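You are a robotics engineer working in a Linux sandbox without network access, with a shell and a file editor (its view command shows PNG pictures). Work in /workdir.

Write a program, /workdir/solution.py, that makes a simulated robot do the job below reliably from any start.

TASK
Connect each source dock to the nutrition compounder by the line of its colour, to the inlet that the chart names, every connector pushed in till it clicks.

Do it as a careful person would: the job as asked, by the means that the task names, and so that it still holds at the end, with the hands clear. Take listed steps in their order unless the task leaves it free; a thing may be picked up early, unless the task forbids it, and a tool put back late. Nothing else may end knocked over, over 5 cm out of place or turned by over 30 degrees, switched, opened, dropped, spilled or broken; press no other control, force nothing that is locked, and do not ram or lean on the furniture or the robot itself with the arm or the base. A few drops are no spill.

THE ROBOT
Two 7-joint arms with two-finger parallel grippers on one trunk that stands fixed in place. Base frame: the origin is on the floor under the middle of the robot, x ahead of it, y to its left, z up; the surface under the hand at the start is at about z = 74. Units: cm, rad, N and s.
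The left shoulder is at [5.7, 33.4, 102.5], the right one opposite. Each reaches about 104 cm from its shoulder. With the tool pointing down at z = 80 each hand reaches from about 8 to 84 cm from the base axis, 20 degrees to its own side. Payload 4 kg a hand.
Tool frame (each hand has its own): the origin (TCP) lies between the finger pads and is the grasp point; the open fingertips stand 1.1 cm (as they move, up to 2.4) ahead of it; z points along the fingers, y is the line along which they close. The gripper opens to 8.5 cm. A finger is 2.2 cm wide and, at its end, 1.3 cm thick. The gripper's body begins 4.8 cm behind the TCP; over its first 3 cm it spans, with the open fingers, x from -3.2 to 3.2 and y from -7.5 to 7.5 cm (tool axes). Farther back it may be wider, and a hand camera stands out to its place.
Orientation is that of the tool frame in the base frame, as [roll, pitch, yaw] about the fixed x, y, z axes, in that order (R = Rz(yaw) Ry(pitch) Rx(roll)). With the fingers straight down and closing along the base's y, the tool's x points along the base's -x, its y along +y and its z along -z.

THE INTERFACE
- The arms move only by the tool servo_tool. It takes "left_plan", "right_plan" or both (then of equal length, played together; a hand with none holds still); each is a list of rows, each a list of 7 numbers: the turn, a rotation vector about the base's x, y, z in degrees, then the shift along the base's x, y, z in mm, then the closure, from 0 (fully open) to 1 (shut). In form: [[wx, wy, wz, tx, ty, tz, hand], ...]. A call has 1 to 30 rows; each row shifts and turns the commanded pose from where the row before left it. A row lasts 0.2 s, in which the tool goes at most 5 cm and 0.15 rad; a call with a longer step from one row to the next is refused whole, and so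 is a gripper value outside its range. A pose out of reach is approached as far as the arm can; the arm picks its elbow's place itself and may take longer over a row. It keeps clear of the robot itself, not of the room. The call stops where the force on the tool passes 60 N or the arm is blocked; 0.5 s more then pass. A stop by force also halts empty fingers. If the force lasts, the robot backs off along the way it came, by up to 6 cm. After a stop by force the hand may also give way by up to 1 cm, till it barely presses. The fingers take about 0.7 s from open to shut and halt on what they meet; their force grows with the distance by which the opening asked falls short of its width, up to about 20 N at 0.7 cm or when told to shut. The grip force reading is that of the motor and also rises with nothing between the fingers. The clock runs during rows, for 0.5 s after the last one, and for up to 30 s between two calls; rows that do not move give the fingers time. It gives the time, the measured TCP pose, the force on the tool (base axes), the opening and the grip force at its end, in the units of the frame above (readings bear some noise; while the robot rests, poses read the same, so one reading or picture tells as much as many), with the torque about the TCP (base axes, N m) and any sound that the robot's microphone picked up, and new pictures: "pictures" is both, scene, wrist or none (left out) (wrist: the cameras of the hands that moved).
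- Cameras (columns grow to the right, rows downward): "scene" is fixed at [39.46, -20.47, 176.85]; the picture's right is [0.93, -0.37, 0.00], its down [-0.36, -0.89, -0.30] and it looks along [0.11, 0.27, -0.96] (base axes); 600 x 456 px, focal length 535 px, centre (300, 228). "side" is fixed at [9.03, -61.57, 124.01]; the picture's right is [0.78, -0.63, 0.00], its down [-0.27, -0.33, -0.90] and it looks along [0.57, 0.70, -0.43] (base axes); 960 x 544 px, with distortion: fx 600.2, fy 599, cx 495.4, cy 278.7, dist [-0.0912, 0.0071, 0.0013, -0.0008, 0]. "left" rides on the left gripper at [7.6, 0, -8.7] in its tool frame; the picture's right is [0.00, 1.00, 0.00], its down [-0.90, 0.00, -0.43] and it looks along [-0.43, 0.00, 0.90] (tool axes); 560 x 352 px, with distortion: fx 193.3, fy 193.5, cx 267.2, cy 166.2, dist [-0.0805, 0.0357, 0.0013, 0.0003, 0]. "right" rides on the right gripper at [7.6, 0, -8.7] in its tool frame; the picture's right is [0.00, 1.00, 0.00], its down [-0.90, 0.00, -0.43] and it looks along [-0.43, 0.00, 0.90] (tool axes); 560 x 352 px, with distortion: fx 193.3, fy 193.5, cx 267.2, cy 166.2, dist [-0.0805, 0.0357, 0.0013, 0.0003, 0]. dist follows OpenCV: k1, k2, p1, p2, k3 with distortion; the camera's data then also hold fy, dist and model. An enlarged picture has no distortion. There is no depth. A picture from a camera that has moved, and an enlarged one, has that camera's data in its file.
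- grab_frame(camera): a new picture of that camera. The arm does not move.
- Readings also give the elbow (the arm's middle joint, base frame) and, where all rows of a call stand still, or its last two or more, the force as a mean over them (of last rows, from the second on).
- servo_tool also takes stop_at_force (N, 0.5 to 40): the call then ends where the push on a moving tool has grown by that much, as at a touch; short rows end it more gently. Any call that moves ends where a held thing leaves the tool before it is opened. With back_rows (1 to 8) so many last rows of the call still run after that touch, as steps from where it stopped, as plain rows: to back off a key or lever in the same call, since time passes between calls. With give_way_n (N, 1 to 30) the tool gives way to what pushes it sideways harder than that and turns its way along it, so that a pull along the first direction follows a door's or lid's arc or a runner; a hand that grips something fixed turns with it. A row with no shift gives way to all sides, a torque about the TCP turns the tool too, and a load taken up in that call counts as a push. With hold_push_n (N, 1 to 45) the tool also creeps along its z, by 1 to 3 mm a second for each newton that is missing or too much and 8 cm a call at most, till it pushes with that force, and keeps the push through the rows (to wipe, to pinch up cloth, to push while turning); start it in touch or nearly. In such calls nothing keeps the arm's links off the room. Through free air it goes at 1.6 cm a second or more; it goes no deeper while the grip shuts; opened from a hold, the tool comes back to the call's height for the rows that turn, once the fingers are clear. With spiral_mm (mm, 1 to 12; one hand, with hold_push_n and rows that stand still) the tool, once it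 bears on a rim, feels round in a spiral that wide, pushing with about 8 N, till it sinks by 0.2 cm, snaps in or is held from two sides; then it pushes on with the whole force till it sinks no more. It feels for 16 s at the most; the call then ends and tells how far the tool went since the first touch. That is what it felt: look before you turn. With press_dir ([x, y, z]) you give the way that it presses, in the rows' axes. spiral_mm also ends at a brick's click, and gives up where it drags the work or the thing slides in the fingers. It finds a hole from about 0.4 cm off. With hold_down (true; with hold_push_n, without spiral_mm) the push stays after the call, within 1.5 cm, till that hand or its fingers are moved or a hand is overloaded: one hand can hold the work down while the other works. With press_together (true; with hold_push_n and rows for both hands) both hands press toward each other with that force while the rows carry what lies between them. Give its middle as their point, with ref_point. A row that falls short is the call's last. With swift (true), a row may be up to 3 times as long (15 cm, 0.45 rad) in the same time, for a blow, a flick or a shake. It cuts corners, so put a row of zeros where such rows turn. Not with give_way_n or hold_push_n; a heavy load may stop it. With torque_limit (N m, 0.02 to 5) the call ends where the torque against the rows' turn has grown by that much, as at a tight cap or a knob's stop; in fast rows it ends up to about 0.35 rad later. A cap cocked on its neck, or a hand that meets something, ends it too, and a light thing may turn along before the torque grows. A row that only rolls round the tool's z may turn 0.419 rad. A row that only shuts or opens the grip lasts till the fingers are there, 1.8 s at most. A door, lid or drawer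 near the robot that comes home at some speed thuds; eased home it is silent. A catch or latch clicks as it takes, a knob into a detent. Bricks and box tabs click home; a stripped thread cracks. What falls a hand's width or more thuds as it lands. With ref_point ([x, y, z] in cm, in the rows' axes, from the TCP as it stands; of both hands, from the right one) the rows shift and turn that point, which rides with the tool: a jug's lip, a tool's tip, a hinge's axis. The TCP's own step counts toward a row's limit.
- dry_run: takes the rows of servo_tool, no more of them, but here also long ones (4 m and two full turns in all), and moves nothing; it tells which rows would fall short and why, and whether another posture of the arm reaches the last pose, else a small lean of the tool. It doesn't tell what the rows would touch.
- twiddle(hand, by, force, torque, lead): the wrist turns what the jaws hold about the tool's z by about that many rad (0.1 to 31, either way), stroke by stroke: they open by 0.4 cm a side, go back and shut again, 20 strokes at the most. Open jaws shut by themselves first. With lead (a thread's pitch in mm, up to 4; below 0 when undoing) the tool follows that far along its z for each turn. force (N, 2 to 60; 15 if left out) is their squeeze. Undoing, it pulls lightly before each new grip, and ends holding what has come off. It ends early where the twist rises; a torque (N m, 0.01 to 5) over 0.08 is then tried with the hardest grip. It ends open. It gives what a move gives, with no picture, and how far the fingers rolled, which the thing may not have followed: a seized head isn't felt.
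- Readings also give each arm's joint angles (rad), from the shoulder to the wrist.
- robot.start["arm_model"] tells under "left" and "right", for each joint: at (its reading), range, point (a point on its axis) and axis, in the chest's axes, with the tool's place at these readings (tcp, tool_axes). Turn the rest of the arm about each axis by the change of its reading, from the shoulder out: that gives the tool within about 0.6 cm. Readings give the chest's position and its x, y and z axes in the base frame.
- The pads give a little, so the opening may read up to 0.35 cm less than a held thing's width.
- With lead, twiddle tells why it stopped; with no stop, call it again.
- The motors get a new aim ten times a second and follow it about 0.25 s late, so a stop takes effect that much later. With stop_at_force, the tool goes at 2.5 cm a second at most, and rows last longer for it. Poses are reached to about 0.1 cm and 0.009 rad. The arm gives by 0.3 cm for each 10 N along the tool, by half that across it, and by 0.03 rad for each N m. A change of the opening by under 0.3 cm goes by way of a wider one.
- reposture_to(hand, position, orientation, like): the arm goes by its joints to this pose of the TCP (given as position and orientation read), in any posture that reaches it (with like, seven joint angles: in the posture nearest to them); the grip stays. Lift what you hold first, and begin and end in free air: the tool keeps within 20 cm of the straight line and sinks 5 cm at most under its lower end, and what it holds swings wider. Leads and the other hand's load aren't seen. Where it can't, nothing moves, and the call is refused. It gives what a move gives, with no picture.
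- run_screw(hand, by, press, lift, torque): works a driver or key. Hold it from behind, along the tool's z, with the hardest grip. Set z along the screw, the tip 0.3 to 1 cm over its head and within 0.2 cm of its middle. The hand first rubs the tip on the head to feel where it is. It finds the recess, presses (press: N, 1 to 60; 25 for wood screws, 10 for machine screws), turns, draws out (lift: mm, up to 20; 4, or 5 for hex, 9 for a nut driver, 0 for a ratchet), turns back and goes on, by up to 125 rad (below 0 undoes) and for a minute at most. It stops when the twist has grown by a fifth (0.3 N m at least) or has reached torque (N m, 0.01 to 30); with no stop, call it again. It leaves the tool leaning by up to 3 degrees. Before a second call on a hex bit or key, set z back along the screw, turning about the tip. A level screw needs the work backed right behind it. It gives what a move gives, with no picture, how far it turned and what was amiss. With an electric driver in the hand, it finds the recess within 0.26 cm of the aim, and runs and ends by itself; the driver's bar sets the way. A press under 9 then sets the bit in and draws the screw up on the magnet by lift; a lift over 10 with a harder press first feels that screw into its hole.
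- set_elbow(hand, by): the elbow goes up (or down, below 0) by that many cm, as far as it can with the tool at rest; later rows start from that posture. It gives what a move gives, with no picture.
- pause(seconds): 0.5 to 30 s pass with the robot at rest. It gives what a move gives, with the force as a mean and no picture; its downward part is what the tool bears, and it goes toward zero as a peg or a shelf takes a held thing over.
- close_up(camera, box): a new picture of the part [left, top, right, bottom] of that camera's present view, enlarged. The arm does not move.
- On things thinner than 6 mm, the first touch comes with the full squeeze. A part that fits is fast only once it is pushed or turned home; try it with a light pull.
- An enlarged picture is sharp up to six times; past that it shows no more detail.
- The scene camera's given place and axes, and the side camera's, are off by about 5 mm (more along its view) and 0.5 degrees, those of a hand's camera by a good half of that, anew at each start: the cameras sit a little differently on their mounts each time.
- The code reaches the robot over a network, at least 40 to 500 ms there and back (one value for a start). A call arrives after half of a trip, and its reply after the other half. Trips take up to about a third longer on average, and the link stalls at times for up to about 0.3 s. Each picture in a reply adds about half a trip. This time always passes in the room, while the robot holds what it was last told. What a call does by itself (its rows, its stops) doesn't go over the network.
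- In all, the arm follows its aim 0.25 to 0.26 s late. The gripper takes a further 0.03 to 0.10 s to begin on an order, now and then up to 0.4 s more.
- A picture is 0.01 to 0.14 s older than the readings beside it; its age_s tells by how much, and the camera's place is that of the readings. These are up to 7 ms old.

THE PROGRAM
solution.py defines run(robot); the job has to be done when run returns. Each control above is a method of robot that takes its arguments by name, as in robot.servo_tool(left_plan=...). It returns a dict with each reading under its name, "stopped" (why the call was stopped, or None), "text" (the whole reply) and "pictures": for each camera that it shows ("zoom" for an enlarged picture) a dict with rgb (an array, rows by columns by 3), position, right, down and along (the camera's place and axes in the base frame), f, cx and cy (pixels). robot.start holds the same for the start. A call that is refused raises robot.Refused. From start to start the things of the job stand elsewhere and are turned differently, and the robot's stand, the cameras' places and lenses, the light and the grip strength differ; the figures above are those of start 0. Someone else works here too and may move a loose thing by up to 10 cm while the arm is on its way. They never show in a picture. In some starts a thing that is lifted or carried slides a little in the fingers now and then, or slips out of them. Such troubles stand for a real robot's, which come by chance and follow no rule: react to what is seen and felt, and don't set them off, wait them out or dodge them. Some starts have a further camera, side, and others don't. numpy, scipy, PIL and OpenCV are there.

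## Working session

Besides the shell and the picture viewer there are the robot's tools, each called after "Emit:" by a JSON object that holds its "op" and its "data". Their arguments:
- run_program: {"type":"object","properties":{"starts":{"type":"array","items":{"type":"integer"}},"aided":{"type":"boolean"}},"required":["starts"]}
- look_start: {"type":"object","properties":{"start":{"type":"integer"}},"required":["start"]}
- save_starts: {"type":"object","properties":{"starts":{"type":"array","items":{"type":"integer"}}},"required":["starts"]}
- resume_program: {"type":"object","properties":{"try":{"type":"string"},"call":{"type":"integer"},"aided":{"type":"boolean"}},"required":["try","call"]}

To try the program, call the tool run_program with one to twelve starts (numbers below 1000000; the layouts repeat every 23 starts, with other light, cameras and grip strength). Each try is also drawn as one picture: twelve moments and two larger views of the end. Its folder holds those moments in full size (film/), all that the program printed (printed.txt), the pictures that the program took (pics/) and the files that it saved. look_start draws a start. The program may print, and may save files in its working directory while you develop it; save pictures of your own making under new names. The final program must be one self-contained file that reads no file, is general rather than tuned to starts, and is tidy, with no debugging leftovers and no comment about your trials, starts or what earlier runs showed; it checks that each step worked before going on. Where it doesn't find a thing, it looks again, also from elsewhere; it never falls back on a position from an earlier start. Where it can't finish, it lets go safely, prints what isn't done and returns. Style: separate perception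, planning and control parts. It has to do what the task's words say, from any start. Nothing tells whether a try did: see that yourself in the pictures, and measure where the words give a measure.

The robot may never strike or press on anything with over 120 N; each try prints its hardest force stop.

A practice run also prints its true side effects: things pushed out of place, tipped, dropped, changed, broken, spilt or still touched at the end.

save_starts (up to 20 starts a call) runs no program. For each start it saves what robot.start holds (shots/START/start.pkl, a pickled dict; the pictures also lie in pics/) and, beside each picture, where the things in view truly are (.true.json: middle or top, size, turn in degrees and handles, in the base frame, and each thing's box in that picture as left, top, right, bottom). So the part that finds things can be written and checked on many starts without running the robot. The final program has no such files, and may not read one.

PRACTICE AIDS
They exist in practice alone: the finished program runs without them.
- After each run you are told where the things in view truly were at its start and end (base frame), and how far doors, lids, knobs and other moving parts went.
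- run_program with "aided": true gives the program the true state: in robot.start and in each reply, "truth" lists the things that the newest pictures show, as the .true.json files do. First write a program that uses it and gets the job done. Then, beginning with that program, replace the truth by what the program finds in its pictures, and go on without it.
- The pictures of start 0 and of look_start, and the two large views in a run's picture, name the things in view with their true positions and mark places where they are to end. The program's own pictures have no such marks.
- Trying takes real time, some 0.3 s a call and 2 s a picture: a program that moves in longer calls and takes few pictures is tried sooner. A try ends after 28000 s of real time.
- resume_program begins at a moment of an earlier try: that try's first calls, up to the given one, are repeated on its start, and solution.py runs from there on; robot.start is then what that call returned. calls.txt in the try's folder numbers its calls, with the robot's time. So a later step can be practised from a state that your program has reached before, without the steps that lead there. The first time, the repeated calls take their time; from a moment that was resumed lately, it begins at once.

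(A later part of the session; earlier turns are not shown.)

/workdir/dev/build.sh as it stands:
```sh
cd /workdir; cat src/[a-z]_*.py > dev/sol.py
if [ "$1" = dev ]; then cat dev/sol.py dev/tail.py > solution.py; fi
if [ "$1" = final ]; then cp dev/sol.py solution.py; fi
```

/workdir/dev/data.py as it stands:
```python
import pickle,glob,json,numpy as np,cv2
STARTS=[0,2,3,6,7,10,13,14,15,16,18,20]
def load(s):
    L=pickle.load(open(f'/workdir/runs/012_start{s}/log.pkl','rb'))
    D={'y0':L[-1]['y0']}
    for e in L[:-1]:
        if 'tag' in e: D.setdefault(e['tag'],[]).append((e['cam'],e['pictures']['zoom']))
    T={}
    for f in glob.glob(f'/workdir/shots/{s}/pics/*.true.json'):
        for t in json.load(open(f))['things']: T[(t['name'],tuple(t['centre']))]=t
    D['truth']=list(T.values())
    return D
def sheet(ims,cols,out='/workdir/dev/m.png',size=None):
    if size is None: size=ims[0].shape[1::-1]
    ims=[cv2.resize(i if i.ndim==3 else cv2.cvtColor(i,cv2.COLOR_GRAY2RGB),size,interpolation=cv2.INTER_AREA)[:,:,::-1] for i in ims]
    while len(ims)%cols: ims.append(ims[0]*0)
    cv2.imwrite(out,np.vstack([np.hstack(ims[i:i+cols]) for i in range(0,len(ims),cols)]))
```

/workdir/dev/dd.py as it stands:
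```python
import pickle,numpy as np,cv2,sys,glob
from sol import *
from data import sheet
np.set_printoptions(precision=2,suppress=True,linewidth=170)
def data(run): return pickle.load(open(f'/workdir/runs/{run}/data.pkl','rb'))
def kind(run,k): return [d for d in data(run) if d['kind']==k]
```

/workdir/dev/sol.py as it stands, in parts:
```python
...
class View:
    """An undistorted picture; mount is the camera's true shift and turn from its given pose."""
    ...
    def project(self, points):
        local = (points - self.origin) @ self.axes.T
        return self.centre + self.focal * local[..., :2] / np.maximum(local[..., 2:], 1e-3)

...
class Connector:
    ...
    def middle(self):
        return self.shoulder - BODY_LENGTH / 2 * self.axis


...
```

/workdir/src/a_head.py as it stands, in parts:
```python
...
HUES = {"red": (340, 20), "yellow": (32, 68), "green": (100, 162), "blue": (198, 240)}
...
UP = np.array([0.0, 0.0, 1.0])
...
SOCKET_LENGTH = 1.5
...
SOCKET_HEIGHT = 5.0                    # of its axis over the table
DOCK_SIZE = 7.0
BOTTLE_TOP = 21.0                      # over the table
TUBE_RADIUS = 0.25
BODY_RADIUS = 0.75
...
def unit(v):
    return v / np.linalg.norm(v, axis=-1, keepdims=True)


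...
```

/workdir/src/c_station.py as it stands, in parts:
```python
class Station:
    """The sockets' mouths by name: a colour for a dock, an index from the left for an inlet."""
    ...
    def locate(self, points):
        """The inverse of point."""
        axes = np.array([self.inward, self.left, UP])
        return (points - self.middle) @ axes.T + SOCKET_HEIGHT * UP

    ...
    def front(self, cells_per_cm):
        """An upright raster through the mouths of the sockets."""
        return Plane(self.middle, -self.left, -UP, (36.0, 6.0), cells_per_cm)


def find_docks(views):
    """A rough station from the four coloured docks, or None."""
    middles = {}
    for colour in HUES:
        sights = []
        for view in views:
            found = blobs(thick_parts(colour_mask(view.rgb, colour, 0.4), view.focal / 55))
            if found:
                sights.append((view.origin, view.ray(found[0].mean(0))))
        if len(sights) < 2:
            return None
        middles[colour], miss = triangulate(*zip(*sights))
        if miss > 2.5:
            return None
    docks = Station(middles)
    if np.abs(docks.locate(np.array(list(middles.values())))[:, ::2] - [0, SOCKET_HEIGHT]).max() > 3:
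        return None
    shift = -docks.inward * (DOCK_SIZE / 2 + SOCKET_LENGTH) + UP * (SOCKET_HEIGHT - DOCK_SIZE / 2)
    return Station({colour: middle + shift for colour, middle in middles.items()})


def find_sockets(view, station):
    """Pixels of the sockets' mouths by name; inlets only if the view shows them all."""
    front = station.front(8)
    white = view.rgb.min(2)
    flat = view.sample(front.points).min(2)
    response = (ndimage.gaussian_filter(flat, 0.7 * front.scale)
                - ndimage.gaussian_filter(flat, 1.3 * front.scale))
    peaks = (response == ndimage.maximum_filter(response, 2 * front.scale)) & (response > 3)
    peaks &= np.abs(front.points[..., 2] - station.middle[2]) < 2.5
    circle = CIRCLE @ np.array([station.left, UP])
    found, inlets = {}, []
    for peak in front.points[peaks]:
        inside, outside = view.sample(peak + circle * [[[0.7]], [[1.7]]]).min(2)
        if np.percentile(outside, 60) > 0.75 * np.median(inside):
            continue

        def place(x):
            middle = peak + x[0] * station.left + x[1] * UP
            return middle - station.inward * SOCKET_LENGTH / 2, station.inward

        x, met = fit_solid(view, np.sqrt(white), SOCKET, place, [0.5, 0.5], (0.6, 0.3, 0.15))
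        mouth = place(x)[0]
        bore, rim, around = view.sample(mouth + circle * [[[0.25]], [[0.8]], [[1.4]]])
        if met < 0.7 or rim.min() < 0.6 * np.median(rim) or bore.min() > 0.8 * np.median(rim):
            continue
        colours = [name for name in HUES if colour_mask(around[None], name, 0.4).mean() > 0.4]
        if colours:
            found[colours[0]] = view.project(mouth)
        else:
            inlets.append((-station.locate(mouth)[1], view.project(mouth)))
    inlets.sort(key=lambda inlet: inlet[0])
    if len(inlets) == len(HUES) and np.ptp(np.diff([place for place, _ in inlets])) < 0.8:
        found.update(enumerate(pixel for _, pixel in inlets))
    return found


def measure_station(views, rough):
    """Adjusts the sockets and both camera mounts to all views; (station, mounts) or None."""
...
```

View /workdir/start0/pics/000_scene.png

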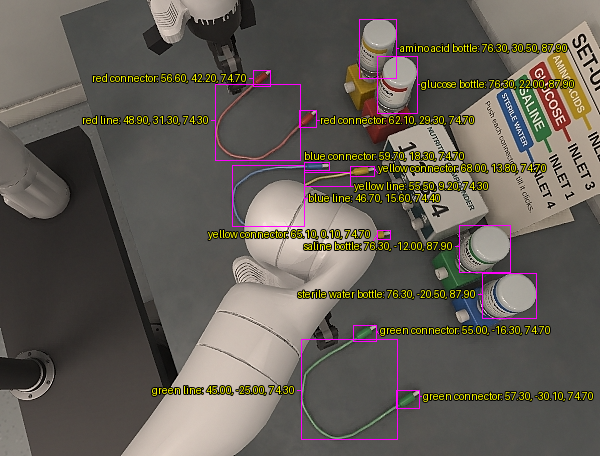

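View /workdir/start0/pics/000_side.png

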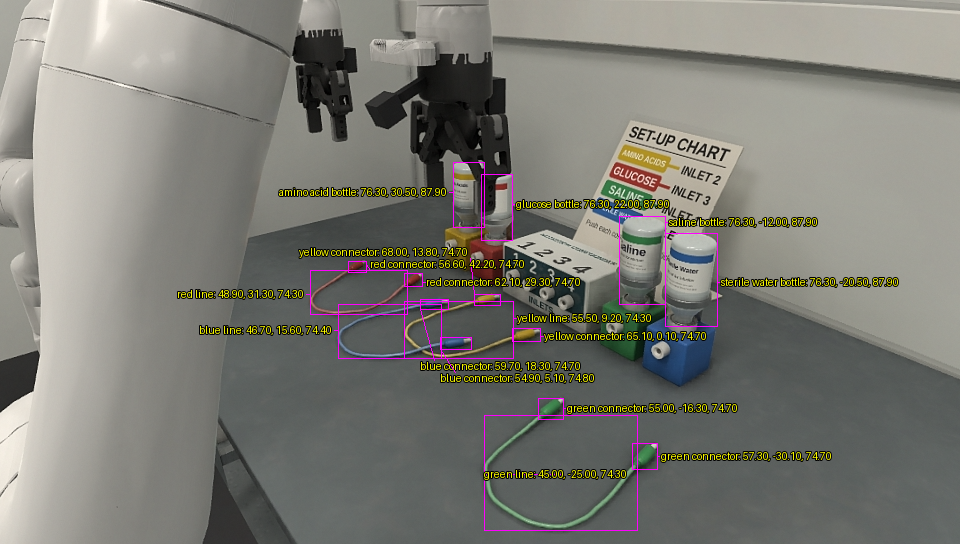

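```bash
cd /workdir && cat dev/t1.py; ls runs/013_start0 runs/013_start0/film | head -50; grep -v '  #' runs/013_start0/dbg.txt | cut -c1-170
```

```text
from data import *; from sol import *; import time
np.set_printoptions(precision=2,suppress=True,linewidth=170)
off={'yellow':25.5,'red':17,'green':-17,'blue':-25.5,0:6.6,1:2.2,2:-2.2,3:-6.6}
ims=[]
for s in STARTS:
    D=load(s); y0=D['y0']; rng=np.random.default_rng(s)
    rough=Station({c:np.array([71,y0+off[c],79])+rng.normal(0,.7,3) for c in HUES})
    V=[View(p,h) for h,p in D['cal']]
    n=[''.join(str(k)[0] for k in find_sockets(v,rough)) for v in V]
    t=time.time(); r=measure_station(V,rough); print(s,' '.join(n),'%.1fs'%(time.time()-t))
    if r:
        st,m=r; E=np.array([st.sockets[k]-[71.05,y0+off[k],79] for k in off]); print('    mean',E.mean(0),'max',np.abs(E).max(0),'yaw %.2f'%st.yaw,*[np.r_[v[:3],np.degrees(v[3:])] for v in m.values()])
        N=inlet_numerals(V,st); ims+=[(n.reshape(22,22)*1200+128).clip(0,255).astype('u1') for n in N]
        for h,p in D['chart']:
            v=View(p,h,m[h]); rgb=v.sample(Plane(st.point(22,0,17),-st.left,-UP,(32,20),14).points); L=chart_labels(rgb)
            sh=[row_numeral(rgb,l) for l in L.values()] if L else [None]*4
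            ims+=[(n.reshape(22,22)*1200+128).clip(0,255).astype('u1') if n is not None else np.zeros((22,22),'u1') for n in sh]
            if all(x is not None for x in sh): K=np.sort(np.array(sh)@N.T,1); print('   ',read_chart(v,st,N),K[:,-1].min().round(2),(K[:,-1]-K[:,-2]).min().round(2))
            else: print('    FAIL',L is None)
        pickle.dump((st.sockets,m),open(f'cal{s}.pkl','wb'))
sheet(ims,24,size=(44,44))
runs/013_start0:
calls.txt
data.pkl
dbg.txt
film
film.png
pics
printed.txt
solution.py

runs/013_start0/film:
00_0s.png
01_45s.png
02_73s.png
03_126s.png
04_164s.png
05_254s.png
06_320s.png
07_448s.png
08_567s.png
09_779s.png
10_913s.png
11_1039s.png
   9.3 DOCKS (array([70.73,  4.67, 77.76]), 1.3724461214937789)
  83.4 STATION 6.4s ({'red': array([71.  , 22.08, 79.07]), 'yellow': array([70.98, 30.57, 79.1 ]), 'green': array([ 70.88, -11.95,  79.05]), 'blue': array([ 70.88, -20.45
  83.4 CHART {'red': 2, 'yellow': 1, 'green': 0, 'blue': 3}
  83.4 CHART {'red': 2, 'yellow': 1, 'green': 0, 'blue': 3}
  83.4 LINES 2.7s r[(-9, 24, 20), (-15, 37, 20)] y*[(-3, 9, -10), (-6, -5, -10)] g[(-14, -35, 10), (-16, -22, 10)] b[(-17, 0, -20), (-12, 13, -20)]
  83.4 STEP 0.4s ('Shift', 'red', 'left') (array([-27.71,  23.67,   2.35]), array([-39.  ,  28.  ,   2.75]), False)
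 131.0 LINES 2.6s r[(-23, 21, 10), (-21, 33, -10)] y*[(-3, 9, -10), (-6, -5, -10)] g[(-16, -21, 10), (-14, -35, 10)] b[(-17, 0, -20), (-12, 13, -20)]
 131.0 STEP 0.4s ('Shift', 'blue', 'right') (array([-30.16,  12.7 ,   2.35]), array([-39.  , -51.  ,   2.75]), False)
 180.8 LINES 2.7s r[(-23, 21, 10), (-21, 33, -10)] y[(-3, 9, -10), (-6, -5, -10)] g[(-17, -21, 10), (-14, -35, 10)] b[(-25, -60, 10), (-22, -52, -30)]
 180.8 STEP 0.8s ('Shift', 'yellow', 'left') (array([-21.3 ,   5.76,   2.35]), array([-39.  ,  51.  ,   2.75]), False)
 224.2 LINES 2.6s r[(-23, 21, 10), (-21, 33, -10)] y[(-23, 59, 0), (-21, 50, 30)] g[(-17, -21, 10), (-14, -35, 10)] b[(-25, -60, 10), (-22, -52, -30)]
 224.2 STEP 0.3s ('Plug', 'green', 'left') (array([-15.22, -20.97,   0.75]), 0, False)
 240.7 LYING green met 0.91 moved [-0.21 -0.05  0.  ] pitch 0.0 ERR [-0.14  0.04  0.1 ] yaw 0.4 pitch 0.0 true 0
 254.2 HELD green met 0.54 moved [-0.03 -0.    0.05] pitch -2.4 ERR [-0.21 -0.03  0.12] yaw 0.0 pitch -2.4 true 0
 284.8 PUSH False left to go [-0.43  0.05 -0.07]
 289.6 HELD green met 0.51 moved [-1.26  0.   -0.08] pitch 6.6 ERR [-0.63  0.09  0.53] yaw 2.9 pitch 6.6 true 1
 297.5 SETBACK the green connector has to be gripped anew
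 308.2 LINES 2.6s r[(-22, 33, -10), (-23, 21, 10)] y[(-23, 59, 0), (-21, 50, 30)] g[(-19, -17, 0), (-20, -9, -30)] b[(-25, -59, 10), (-22, -52, -30)]
 308.2 STEP 0.6s ('Shift', 'green', 'right') (array([-36.1 , -11.3 ,   2.35]), array([-39.  , -28.  ,   2.75]), False)
 350.3 LINES 2.8s r[(-23, 21, 10), (-21, 33, -10)] y[(-23, 59, 0), (-21, 50, 30)] g[(-22, -23, -20), (-23, -31, 30)] b[(-25, -59, 10), (-22, -52, -30)]
 350.3 STEP 0.3s ('Plug', 'green', 'left') (array([-20.9 , -23.51,   0.75]), 0, False)
 366.8 LYING green met 0.91 moved [-0.32 -0.06  0.  ] pitch 0.0 ERR [-0.06  0.1   0.  ] yaw -0.2 pitch 0.0 true 0
 378.4 HELD green met 0.62 moved [-0.04  0.    0.01] pitch -2.6 ERR [-0.15 -0.03  0.07] yaw -0.2 pitch -2.6 true 0
 407.3 PUSH False left to go [-0.42  0.06 -0.06]
 412.5 HELD green met 0.62 moved [-0.82  0.01 -0.15] pitch 10.2 ERR [-0.24  0.11  0.48] yaw 1.5 pitch 10.2 true -2
 420.7 SETBACK the green connector has to be gripped anew
 431.7 LINES 2.9s r[(-23, 21, 10), (-22, 33, 0)] y[(-23, 59, 0), (-21, 50, 30)] g[(-22, -16, 20), (-20, -12, -30)] b[(-25, -60, 10), (-22, -53, -30)]
 431.7 STEP 0.6s ('Shift', 'green', 'right') (array([-36.61,  -9.16,   2.35]), array([-39.  , -28.  ,   2.75]), False)
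 476.8 LINES 2.7s r[(-22, 21, 10), (-21, 33, -10)] y[(-23, 59, 0), (-21, 50, 30)] g[(-25, -22, -30), (-24, -28, 60)] b[(-25, -59, 10), (-22, -52, -30)]
 476.8 STEP 0.5s ('Shift', 'green', 'right') (array([-39.09, -28.74,   2.35]), array([-39.  , -28.  ,   2.75]), False)
 515.4 LINES 2.6s r[(-23, 21, 10), (-21, 33, -10)] y[(-23, 59, 0), (-21, 50, 30)] g[(-26, -27, 80), (-25, -23, -50)] b[(-25, -60, 10), (-21, -53, -30)]
 515.4 STEP 0.7s ('Shift', 'green', 'right') (array([-38.69, -31.53,   2.35]), array([-39.  , -28.  ,   2.75]), False)
 550.8 LINES 2.8s r[(-23, 21, 10), (-21, 33, -10)] y[(-23, 59, 0), (-21, 50, 30)] g[(-25, -31, 40), (-27, -26, -90)] b[(-25, -59, 10), (-22, -52, -30)]
 550.8 STEP 0.3s ('Plug', 'green', 'right') (array([-26.79, -27.67,   0.75]), 0, False)
 569.2 LYING green met 0.90 moved [-0.15  0.23  0.  ] pitch 0.0 ERR [ 0.03  0.04 -0.1 ] yaw -4.5 pitch 0.0 true -10
 582.1 HELD green met 0.58 moved [-0.07  0.   -0.13] pitch -9.1 ERR [-0.16  0.04 -0.03] yaw -4.2 pitch -9.1 true -9
 603.9 PUSH True left to go [0.04 0.05 0.01]
 617.9 LINES 2.6s r[(-23, 21, 10), (-21, 33, -10)] y[(-23, 59, 0), (-21, 50, 30)] g[(-22, -20, -70)] b[(-25, -59, 10), (-22, -52, -30)]
 617.9 STEP 0.3s ('Plug', 'green', 'right') (array([-21.13, -21.71,   0.75]), 'green', False)
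 630.6 LYING green met 0.90 moved [-0.05  0.32  0.  ] pitch 0.0 ERR [-0.09  0.07 -0.1 ] yaw 1.4 pitch 0.0 true -8
 644.6 HELD green met 0.63 moved [-0.04  0.   -0.04] pitch -4.7 ERR [-0.08  0.01 -0.02] yaw 0.8 pitch -4.7 true -3
 664.7 PUSH True left to go [-0.12  0.04 -0.  ]
 674.1 LINES 3.0s r[(-23, 21, 10), (-21, 33, -10)] y[(-23, 59, 0), (-21, 50, 30)] g[] b[(-25, -59, 10), (-22, -52, -30)]
 674.1 STEP 0.3s ('Plug', 'red', 'right') (array([-21.37,  21.59,   0.75]), 2, False)
 690.3 LYING red met 0.91 moved [-0.32 -0.18  0.  ] pitch 0.0 ERR [-0.24  0.05  0.  ] yaw -0.2 pitch 0.0 true 0
 701.6 HELD red met 0.63 moved [-0.1   0.   -0.04] pitch -4.0 ERR [-0.32 -0.04  0.08] yaw -0.1 pitch -4.0 true -1
 723.7 PUSH True left to go [0.19 0.04 0.01]
 737.9 LINES 2.8s r[(-20, 20, 70)] y[(-23, 59, 0), (-21, 50, 30)] g*[] b[(-25, -59, 10), (-22, -52, -30)]
 737.9 STEP 0.1s ('Plug', 'red', 'left') (array([-19.99,  21.74,   0.75]), 'red', False)
 749.8 LYING red met 0.91 moved [-0.22 -0.46  0.  ] pitch 0.0 ERR [ 0.01 -0.16  0.  ] yaw -0.2 pitch 0.0 true 0
 761.3 HELD red met 0.65 moved [-0.05  0.   -0.01] pitch -2.5 ERR [-0.12  0.03  0.14] yaw -0.3 pitch -2.5 true 0
 783.2 PUSH True left to go [ 0.04  0.09 -0.04]
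 791.6 LINES 2.6s r[] y[(-23, 59, 0), (-21, 50, 30)] g*[] b[(-25, -59, 10), (-22, -52, -30)]
 791.6 STEP 0.3s ('Plug', 'blue', 'right') (array([-20.42, -53.14,   0.75]), 3, False)
 804.0 LYING blue met 0.91 moved [-0.31  0.08  0.  ] pitch 0.0 ERR [-0.17  0.18  0.  ] yaw -0.5 pitch 0.0 true 0
 817.1 HELD blue met 0.57 moved [-0.05  0.   -0.11] pitch -2.8 ERR [-0.13  0.03  0.08] yaw -0.1 pitch -2.8 true 0
 839.0 PUSH True left to go [0.06 0.03 0.04]
 851.4 LINES 2.3s r[] y[(-23, 59, 0), (-21, 50, 30)] g*[] b[(-23, -28, -70)]
 851.4 STEP 0.1s ('Plug', 'blue', 'right') (array([-22.56, -29.57,   0.75]), 'blue', False)
 863.5 LYING blue met 0.91 moved [-0.22  0.13  0.  ] pitch 0.0 ERR [-0.01  0.13  0.  ] yaw -1.0 pitch 0.0 true 0
 875.4 HELD blue met 0.64 moved [-0.03  0.   -0.04] pitch -2.2 ERR [-0.26  0.03  0.08] yaw 0.6 pitch -2.2 true 0
 897.2 PUSH True left to go [ 0.04 -0.   -0.01]
 906.5 LINES 2.2s r[] y[(-23, 59, 0), (-21, 50, 30)] g*[] b[]
 906.5 STEP 0.2s ('Plug', 'yellow', 'left') (array([-19.99,  50.81,   0.75]), 1, False)
 916.0 LYING yellow met 0.91 moved [-0.31 -0.28  0.  ] pitch 0.0 ERR [-0.09  0.01  0.  ] yaw 0.6 pitch 0.0 true 0
 931.3 HELD yellow met 0.62 moved [-0.04  0.    0.07] pitch -1.0 ERR [-0.22 -0.03  0.11] yaw -0.2 pitch -1.0 true 1
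 951.4 PUSH True left to go [ 0.07  0.03 -0.04]
 961.0 LINES 2.1s r*[] y[(-24, 26, 90), (-1, 7, 20)] g*[] b[]
 961.0 STEP 0.1s ('Plug', 'yellow', 'left') (array([-23.57,  27.68,   0.75]), 'yellow', False)
 972.6 LYING yellow met 0.91 moved [ 0.02 -0.3   0.  ] pitch 0.0 ERR [ 0.03 -0.29  0.  ] yaw 0.6 pitch 0.0 true 0
 986.2 HELD yellow met 0.66 moved [ 0.01 -0.    0.05] pitch -1.9 ERR [-0.19  0.06  0.15] yaw -0.2 pitch -1.9 true 0
1005.0 PUSH True left to go [ 0.15  0.05 -0.03]
1025.1 GAP red red -0.06
1025.1 GAP 1 yellow -0.02
1025.1 GAP yellow yellow -0.08
1025.1 GAP 0 green 0.04
1039.0 GAP 2 red -0.02
1039.0 GAP green green -0.04
1039.0 GAP 3 blue 0.04
1039.0 GAP blue blue -0.02
```

```bash
cd /workdir && python - <<'E'
import re
p='src/c_station.py'; s=open(p).read()
s=s.replace("""    shift = -docks.inward * (DOCK_SIZE / 2 + SOCKET_LENGTH) + UP * (SOCKET_HEIGHT - DOCK_SIZE / 2)
""","""    shift = -docks.inward * (DOCK_SIZE / 2 + SOCKET_LENGTH) + UP * (SOCKET_HEIGHT - DOCK_SEEN_AT)
""")
s=s.replace("station.middle[2]) < 2.5","station.middle[2]) < 4.5").replace("(36.0, 6.0)","(36.0, 7.0)")
open(p,'w').write(s)
p='src/a_head.py'; s=open(p).read()
s=s.replace("BOTTLE_TOP = 21.0                      # over the table\n","DOCK_SEEN_AT = 2.0                     # height of the middle of what its bottle leaves in view\n")
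open(p,'w').write(s)
E
sh dev/build.sh; cat > dev/t11.py <<'E'
from dd import *
from data import *
import time
off={'yellow':25.5,'red':17,'green':-17,'blue':-25.5,0:6.6,1:2.2,2:-2.2,3:-6.6}
for r in ('013_start0','013_start13','013_start16'):
    d=kind(r,'docks')[0]; rough=find_docks([View(*v) for v in d['views']]); print(r,rough.middle,rough.yaw)
    for c in kind(r,'cal'):
        V=[View(*v) for v in c['views']]
        print('  ',' '.join(''.join(str(k)[0] for k in find_sockets(v,rough)) for v in V)); m=measure_station(V,rough); print('  ',m and (m[0].middle,m[0].yaw))
for s in STARTS:
    D=load(s); y0=D['y0']; rng=np.random.default_rng(s)
    V=[View(p,h) for h,p in D['cal']]
    for k in range(2):
        b=rng.normal(0,1.0,3)
        rough=Station({c:np.array([71,y0+off[c],79])+b+rng.normal(0,.7,3) for c in HUES})
        n=[''.join(str(k)[0] for k in find_sockets(v,rough)) for v in V]
        r=measure_station(V,rough); print(s,b,' '.join(n),r and np.abs(np.array([r[0].sockets[k]-[71.05,y0+off[k],79] for k in off])).max(0))
E
cd dev && time python t11.py
```

```text
013_start0 [70.73  4.67 79.26] 1.3724461214937789
   yr0123 yr yr0123 yr0123 yr0123 gb0123 gb gb0123 gb0123 gb0123
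   (array([70.96,  5.05, 79.05]), -0.13157192135381005)
013_start13 [70.78  4.72 78.64] 0.9368644560762492
   yr0123 yr yr0123 yr0123 yr0123 gb0123 gb gb0123 gb0123 gb0123
   (array([70.91,  4.97, 78.99]), 0.10918833654680818)
013_start16 [69.98  4.03 79.24] 1.7385751747395348
   0123 g  0123 0123 gb0123 gb gb gb gb0123
   None
   r0123 g yr yr r0123 gb0123 rgb gb gb0123 gb0123
   None
   yr0123  y yr  gb0123 rgb gb gb gb0123
   None
0 [ 0.13 -0.13  0.64] yr0123 ry ry0123 yr0123 yr0123 bg g bg0123 bg0123 bg0123 [0.14 0.16 0.13]
0 [-0.73 -0.54 -0.32] yr0123 yr yr0123 yr0123 yr0123 gb bg gb0123 bg0123 bg0123 [0.16 0.14 0.12]
2 [ 0.19 -0.52 -0.41] yr0123 r yr yr0123 yr0123 gb0123 gb gb0123 gb0123 gb0123 [0.13 0.22 0.08]
2 [-0.1   0.55 -0.61] yr yr yr yr0123 yr0123 bg0123 g b0123 bg0123 bg0123 [0.2  0.24 0.07]
3 [ 2.04 -2.56  0.42] yr0123 yr yr0123 yr0123 yr0123      None
3 [-0.39  0.48 -0.24] yr0123 yr yr0123 yr0123 yr bg0123 bg bg bg0123 gb0123 [0.27 0.18 0.11]
6 [ 1.05  1.78 -2.55] yr0123 yr yr0123 yr0123 yr0123 gb0123 bg gb0123 gb0123 gb0123 [0.09 0.06 0.16]
6 [1.27 1.29 1.8 ] yr yr yr0123 yr0123 yr0123 gb gb gb0123 gb0123 bg0123 [0.09 0.08 0.13]
7 [ 0.    0.3  -0.27] yr0123 yr yr0123 yr0123 yr0123 gb0123 gb gb0123 gb0123 gb0123 [0.24 0.12 0.12]
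7 [ 0.7  -1.34 -0.46] yr0123 yr yr0123 yr0123 yr0123 gb gb gb0123 gb0123 gb0123 [0.21 0.1  0.1 ]
10 [-1.1  -0.73 -0.78] yr0123 yr yr yr0123 yr0123 bg0123 g b bg0123 g0123 [0.2  0.16 0.1 ]
10 [-1.13  0.31 -1.85] yr0123  yr yr0123 r0123 gb0123 gb gb gb gb0123 [0.24 0.19 0.15]
13 [ 1.83 -3.08  0.96] yr0123 r yr0123 yr0123 yr0123 bg bg gb0123 gb0123 gb0123 [0.38 0.25 0.14]
13 [-0.49 -0.37 -1.81] yr0123 yr yr0123 yr0123 yr0123 gb gb gb0123 gb0123 gb0123 [0.22 0.15 0.08]
14 [ 0.7  -0.98 -1.57] yr0123 yr yr0123 yr0123 yr0123 gb0123 gb gb gb0123 gb0123 [0.23 0.14 0.04]
14 [ 0.11 -0.51  0.33] yr0123 ygr yr yr0123 yr0123 gb0123 gb gb gb0123 bg0123 [0.23 0.15 0.05]
15 [-1.43 -0.94  0.39]      gb0123 gb gb gb gb0123 None
15 [1.39 0.53 1.66] yr yr yr0123 yr0123 yr0123 gb0123 gb gb0123 gb0123 gb0123 [0.14 0.05 0.06]
16 [-0.59  0.63  1.04] yr0123 yr yr yr0123 yr0123 gb0123  gb bg0123 0123 [0.19 0.16 0.24]
16 [ 0.57  0.35 -0.18] yr0123 yr yr0123 yr0123 yr0123 bg0123 bg gb0123 gb0123 gb0123 [0.13 0.09 0.24]
18 [-0.43 -1.13  0.67] yr yr yr0123 yr0123 yr0123 gb0123 gb gb0123 gb0123 gb0123 [0.24 0.11 0.1 ]
18 [ 0.51  1.08 -0.53] yr yr yr0123 yr0123 yr0123 gb gb gb0123 gb0123 gb0123 [0.21 0.09 0.1 ]
20 [-0.36  1.2   1.4 ] yr0123 r yr0123 yr0123 yr0123 gb gb gb gb0123 gb0123 [0.22 0.12 0.03]
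20 [-0.84  0.6   0.02] yr0123 yr yr0123 yr0123 yr0123 gb gb gb bg0123 gb0123 [0.28 0.11 0.06]
real	5m58.540s
user	5m52.002s
sys	0m0.685s
```

```bash
cd /workdir && cat > dev/t12.py <<'E'
from dd import *
from data import *
r='013_start16'
d=kind(r,'docks')[0]; rough=find_docks([View(*v) for v in d['views']]); print(rough.sockets)
c=kind(r,'cal')[0]
V=[View(*v) for v in c['views']]
ims=[]
for v in V:
    im=v.picture['rgb'].copy()
    for k,p in find_sockets(v,rough).items(): cv2.circle(im,tuple(p.round().astype(int)),4,(255,0,255),-1)
    for p in v.project(np.array(list(rough.sockets.values()))): cv2.circle(im,tuple(p.round().astype(int)),3,(0,255,255),-1)
    ims.append(im)
print(ims[0].shape)
sheet(ims[:6],2,size=(700,440))
E
cd dev && python t12.py
```

```text
{'red': array([69.56, 21.64, 80.1 ]), 'yellow': array([69.06, 30.07, 80.01]), 'green': array([ 70.72, -13.27,  77.92]), 'blue': array([ 70.59, -22.31,  78.92])}
(350, 560, 3)
```

View /workdir/dev/m.png

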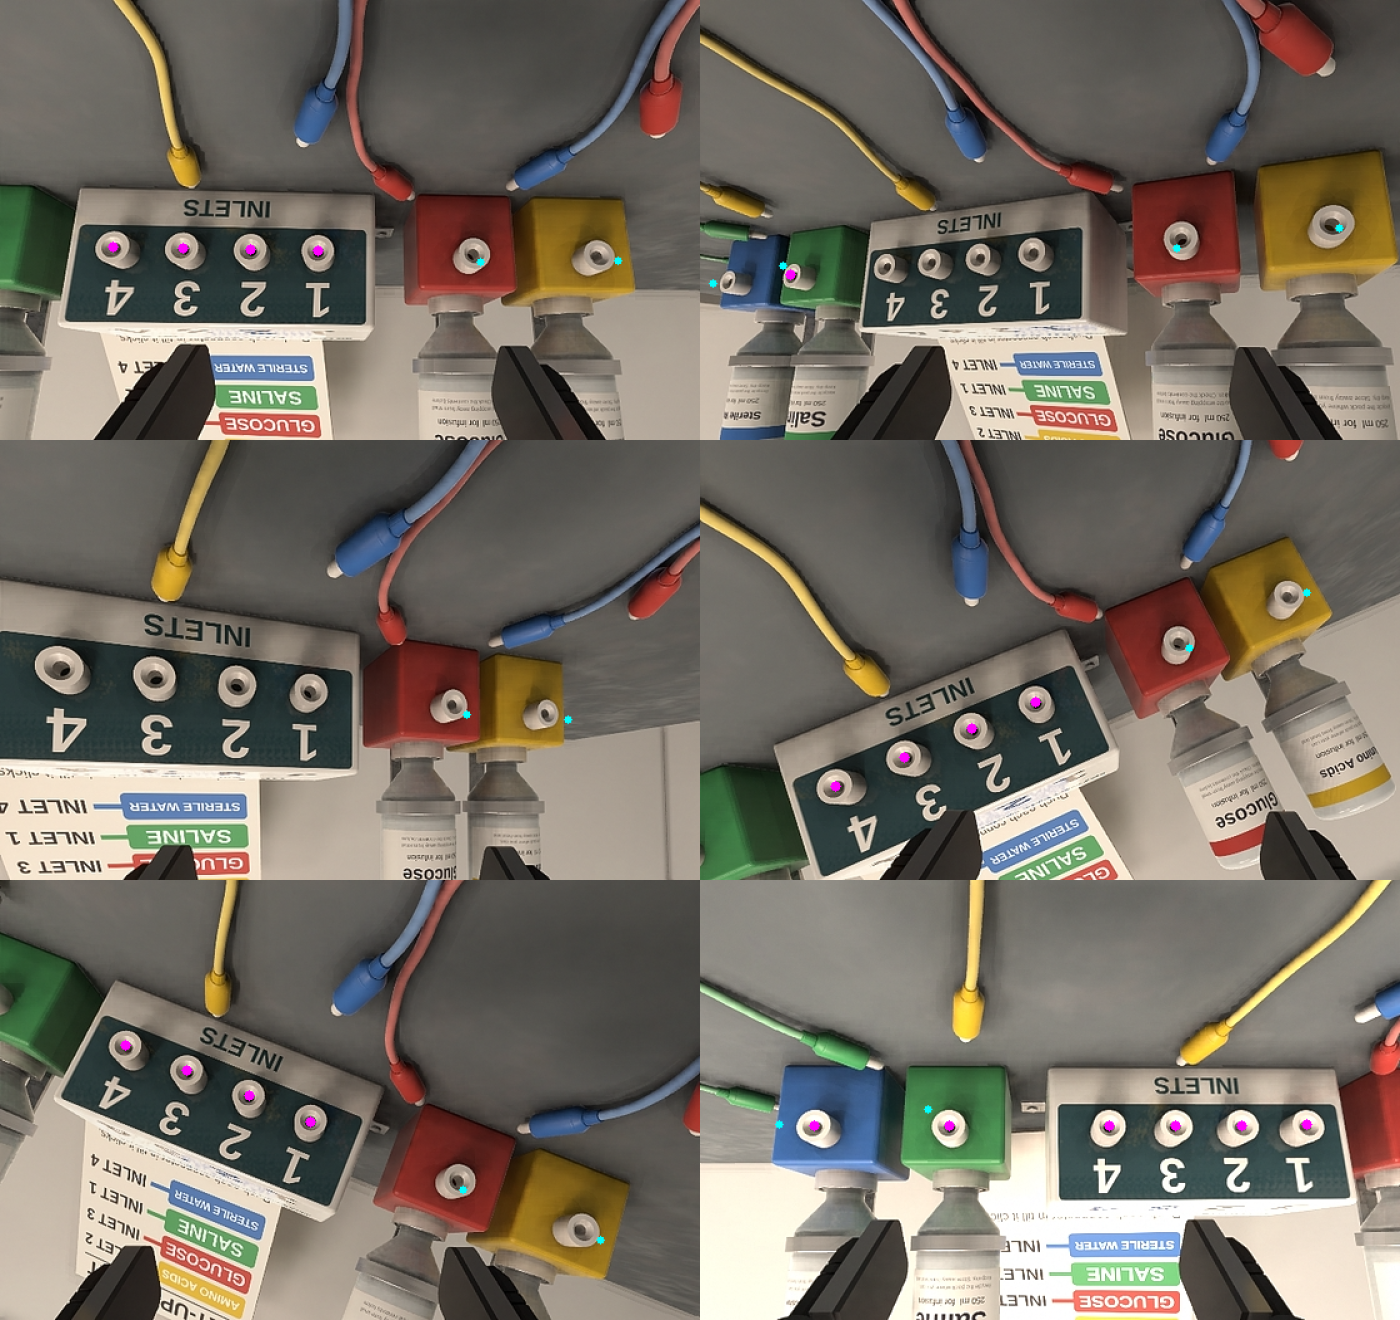

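```bash
cd /workdir && python - <<'E'
p='src/c_station.py'; s=open(p).read()
s=s.replace("""            middle = peak + x[0] * station.left + x[1] * UP
""","""            middle = peak + x @ [station.left, UP, unit(peak - view.origin)]
""")
s=s.replace("place, [0.5, 0.5], (0.6, 0.3, 0.15))","place, [0.5, 0.5, 1.5], (0.6, 0.3, 0.15))")
s=s.replace("""            inlets.append((-station.locate(mouth)[1], view.project(mouth)))
""","""            inlets.append((-station.locate(peak)[1], view.project(mouth)))
""")
open(p,'w').write(s)
E
sh dev/build.sh; cat > dev/t11.py <<'E'
from dd import *
from data import *
import time
off={'yellow':25.5,'red':17,'green':-17,'blue':-25.5,0:6.6,1:2.2,2:-2.2,3:-6.6}
if sys.argv[1]=='a':
  for r in ('013_start0','013_start13','013_start16'):
    d=kind(r,'docks')[0]; rough=find_docks([View(*v) for v in d['views']]); print(r,rough.middle,rough.yaw)
    for c in kind(r,'cal'):
        V=[View(*v) for v in c['views']]
        print('  ',' '.join(''.join(str(k)[0] for k in find_sockets(v,rough)) for v in V)); m=measure_station(V,rough); print('  ',m and (m[0].middle,m[0].yaw))
else:
  for s in STARTS:
    D=load(s); y0=D['y0']; rng=np.random.default_rng(s)
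    V=[View(p,h) for h,p in D['cal']]
    for k in range(1):
        b=rng.normal(0,1.0,3)
        rough=Station({c:np.array([71,y0+off[c],79])+b+rng.normal(0,.7,3) for c in HUES})
        n=[''.join(str(k)[0] for k in find_sockets(v,rough)) for v in V]
        r=measure_station(V,rough); print(s,b,' '.join(n),r and np.abs(np.array([r[0].sockets[k]-[71.05,y0+off[k],79] for k in off])).max(0))
E
cd dev && export OMP_NUM_THREADS=1 OPENBLAS_NUM_THREADS=1; (python t11.py a > a.txt & python t11.py b > b.txt; wait); cat a.txt b.txt
```

```text
013_start0 [70.73  4.67 79.26] 1.3724461214937789
   yr0123 yr yr0123 yr0123 yr0123 gb0123 gb gb0123 gb0123 gb0123
   (array([70.96,  5.05, 79.06]), -0.15995313257768382)
013_start13 [70.78  4.72 78.64] 0.9368644560762492
   yr0123 yr yr0123 yr0123 yr0123 gb gb gb0123 gb0123 gb0123
   (array([70.93,  4.96, 78.99]), 0.10892773370509985)
013_start16 [69.98  4.03 79.24] 1.7385751747395348
   yr0123 yr yr0123 yr0123 yr0123 gb0123 gb gb0123 gb0123 gb0123
   (array([70.97,  4.99, 79.08]), -0.012924077002929827)
   yr0123 yr yr0123 yr yr0123 gb0123 gb gb0123 gb gb0123
   (array([70.96,  4.99, 79.01]), 0.031646508866037974)
   yr0123 yr yr0123 yr yr0123 gb0123 rgb gb0123 gb gb0123
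   (array([70.98,  4.99, 79.09]), 0.022551858960927106)
0 [ 0.13 -0.13  0.64] yr0123 ry ry0123 yr0123 yr0123 bg bg bg0123 bg0123 bg0123 [0.15 0.13 0.14]
2 [ 0.19 -0.52 -0.41] yr0123 yr yr0123 yr0123 yr0123 gb0123 gb gb0123 gb0123 gb0123 [0.17 0.15 0.1 ]
3 [ 2.04 -2.56  0.42] yr0123 yr yr0123 yr0123 yr0123 bg0123 gb gb bg0123 bg0123 [0.24 0.21 0.09]
6 [ 1.05  1.78 -2.55] yr0123 yr yr0123 yr0123 yr0123 gb0123 bg gb0123 gb0123 gb0123 [0.1  0.05 0.14]
7 [ 0.    0.3  -0.27] yr0123 yr yr0123 yr0123 yr0123 gb0123 gb gb0123 gb0123 gb0123 [0.2  0.09 0.1 ]
10 [-1.1  -0.73 -0.78] yr0123 yr yr0123 yr0123 yr0123 bg0123 bg bg0123 bg0123 bg0123 [0.15 0.1  0.14]
13 [ 1.83 -3.08  0.96] yr0123 yr yr0123 yr0123 yr0123 bg bg gb0123 gb0123 gb0123 [0.21 0.14 0.08]
14 [ 0.7  -0.98 -1.57] yr0123 yr yr0123 yr0123 yr0123 gb0123 gb gb gb0123 gb0123 [0.18 0.14 0.05]
15 [-1.43 -0.94  0.39] yr0123 yr yr0123 yr0123 yr0123 gb0123 gb gb0123 gb0123 gb0123 [0.15 0.03 0.01]
16 [-0.59  0.63  1.04] yr0123 yr yr0123 yr0123 yr0123 gb0123 gb gb0123 bg0123 bg0123 [0.12 0.09 0.25]
18 [-0.43 -1.13  0.67] yr yr yr0123 yr0123 yr0123 gb0123 gb gb0123 gb0123 gb0123 [0.22 0.1  0.08]
20 [-0.36  1.2   1.4 ] yr0123 yr yr0123 yr0123 yr0123 gb gb gb gb0123 gb0123 [0.22 0.13 0.08]
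```

```bash
cd /workdir && sed -n '/development wrapper/,$p' runs/014_start0/solution.py | tail -n +66; cut -c1-150 runs/014_start0/dbg.txt | sed 's/ q \[.*\]//' | tail -60; cat runs/014_start0/printed.txt | tail -40
```

```text
start [68.02 11.63 80.67] F [-4.7, -0.5, 1.0] o 1.47 19.7 c [69.5, 11.6, 78.8] -90.0 96 rel 1.48 
slow [68.07 11.61 80.66] F [-7.5, 0.5, -1.0] o 1.47 19.5 c [69.6, 11.6, 78.8] -90.0 96 rel 1.53 
slow [68.15 11.6  80.64] F [-9.8, 0.0, 0.2] o 1.47 19.7 c [69.6, 11.6, 78.8] -90.0 97 rel 1.45 
slow [68.22 11.62 80.65] F [-10.3, 0.9, -1.3] o 1.47 20.2 c [69.7, 11.6, 78.7] -90.0 97 rel 1.48 
slow [68.34 11.6  80.67] F [-13.2, 0.6, 0.6] o 1.47 19.6 c [69.7, 11.6, 78.7] -90.0 99 rel 1.36 
slow [68.53 11.6  80.8 ] F [-12.4, 0.8, -0.6] o 1.47 19.4 c [69.7, 11.6, 78.7] -90.0 100 rel 1.17 
wait [68.53 11.6  80.79] F [-12.0, 0.6, 1.1] o 1.47 20.0 c [69.7, 11.6, 78.7] -90.0 100 rel 1.17 
wait [68.53 11.6  80.79] F [-11.0, -0.3, 0.6] o 1.47 19.2 c [69.7, 11.6, 78.7] -90.0 100 rel 1.17 
wait [68.54 11.6  80.79] F [-11.7, -0.1, 0.3] o 1.47 19.9 c [69.7, 11.6, 78.7] -90.0 100 rel 1.16 
open [68.69 11.85 81.01] F [-0.5, 0.0, -0.3] o 2.67 0.1 c [69.7, 11.6, 78.8] -90.0 95 rel 1.01 
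shut 1.6 [66.98 11.73 80.35] F [-0.6, -1.8, 0.7] o 1.51 19.8 c [69.7, 11.7, 78.8] -93.0 95 rel 2.72 
shut 2.0 [66.7  11.85 80.34] F [-0.1, 0.8, 0.3] o 1.51 20.1 c [69.7, 11.7, 78.9] -94.0 94 rel 3.00 
shut 2.3 [66.4  11.88 80.34] F [0.8, -0.3, -0.8] o 1.52 20.0 c [69.7, 11.7, 78.9] -94.0 93 rel 3.30 
shut 2.6 [65.76 11.74 80.28] F [-5.4, -0.8, 0.0] o 0.44 17.7 c [69.7, 11.7, 78.9] -92.0 92 rel 3.94 
shut 2.9 [65.69 11.8  80.43] F [-1.7, 0.2, 0.8] o 0.39 18.7 c [69.7, 11.7, 78.9] -92.0 91 rel 4.01 
back [65.76 11.61 80.08] F [-4.3, 0.2, -0.5] o 0.39 16.8 c [69.7, 11.6, 78.8] -90.0 96 rel 3.94 
back [65.78 11.62 80.09] F [-7.1, -0.2, 0.5] o 0.39 17.4 c [69.7, 11.6, 78.8] -90.0 96 rel 3.92 
back [65.82 11.55 80.02] F [-9.8, 0.9, 0.0] o 0.39 17.7 c [69.7, 11.6, 78.7] -89.0 97 rel 3.88 
back [65.84 11.6  79.99] F [-11.7, -0.3, -0.5] o 0.39 17.5 c [69.7, 11.6, 78.7] -90.0 97 rel 3.86 
back [65.87 11.6  80.06] F [-13.6, -0.2, 0.8] o 0.39 16.9 c [69.8, 11.6, 78.8] -90.0 96 rel 3.93 
back [66.2  11.65 80.26] F [-12.1, 0.7, -0.2] o 0.39 17.3 c [70.1, 11.6, 78.9] -91.0 93 rel 3.90 snap
back [66.21 11.59 80.19] F [-16.2, 2.4, 2.6] o 0.39 16.8 c [70.1, 11.6, 78.9] -90.0 95 rel 3.89 
back [66.22 11.6  80.18] F [-18.9, 0.7, 2.4] o 0.39 16.9 c [70.1, 11.6, 78.9] -90.0 95 rel 3.88 
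back [66.24 11.62 80.12] F [-20.2, 0.9, 1.9] o 0.39 17.3 c [70.1, 11.6, 78.8] -90.0 96 rel 3.86 
back [66.25 11.62 80.12] F [-22.8, -0.9, 2.7] o 0.39 16.8 c [70.1, 11.6, 78.8] -90.0 96 rel 3.85 
  HEARD snap 322.4
Traceback (most recent call last):
  File "solution.py", line 25, in run
    r.zoom('side',[68,11.6,79],6)
    ~~~~~~^^^^^^^^^^^^^^^^^^^^^^^
  File "/workdir/dev/xlib.py", line 38, in zoom
    else: pic=s.r.start['pictures'][cam]
              ~~~~~~~~~~~~~~~~~~~~~^^^^^
KeyError: 'side'
```

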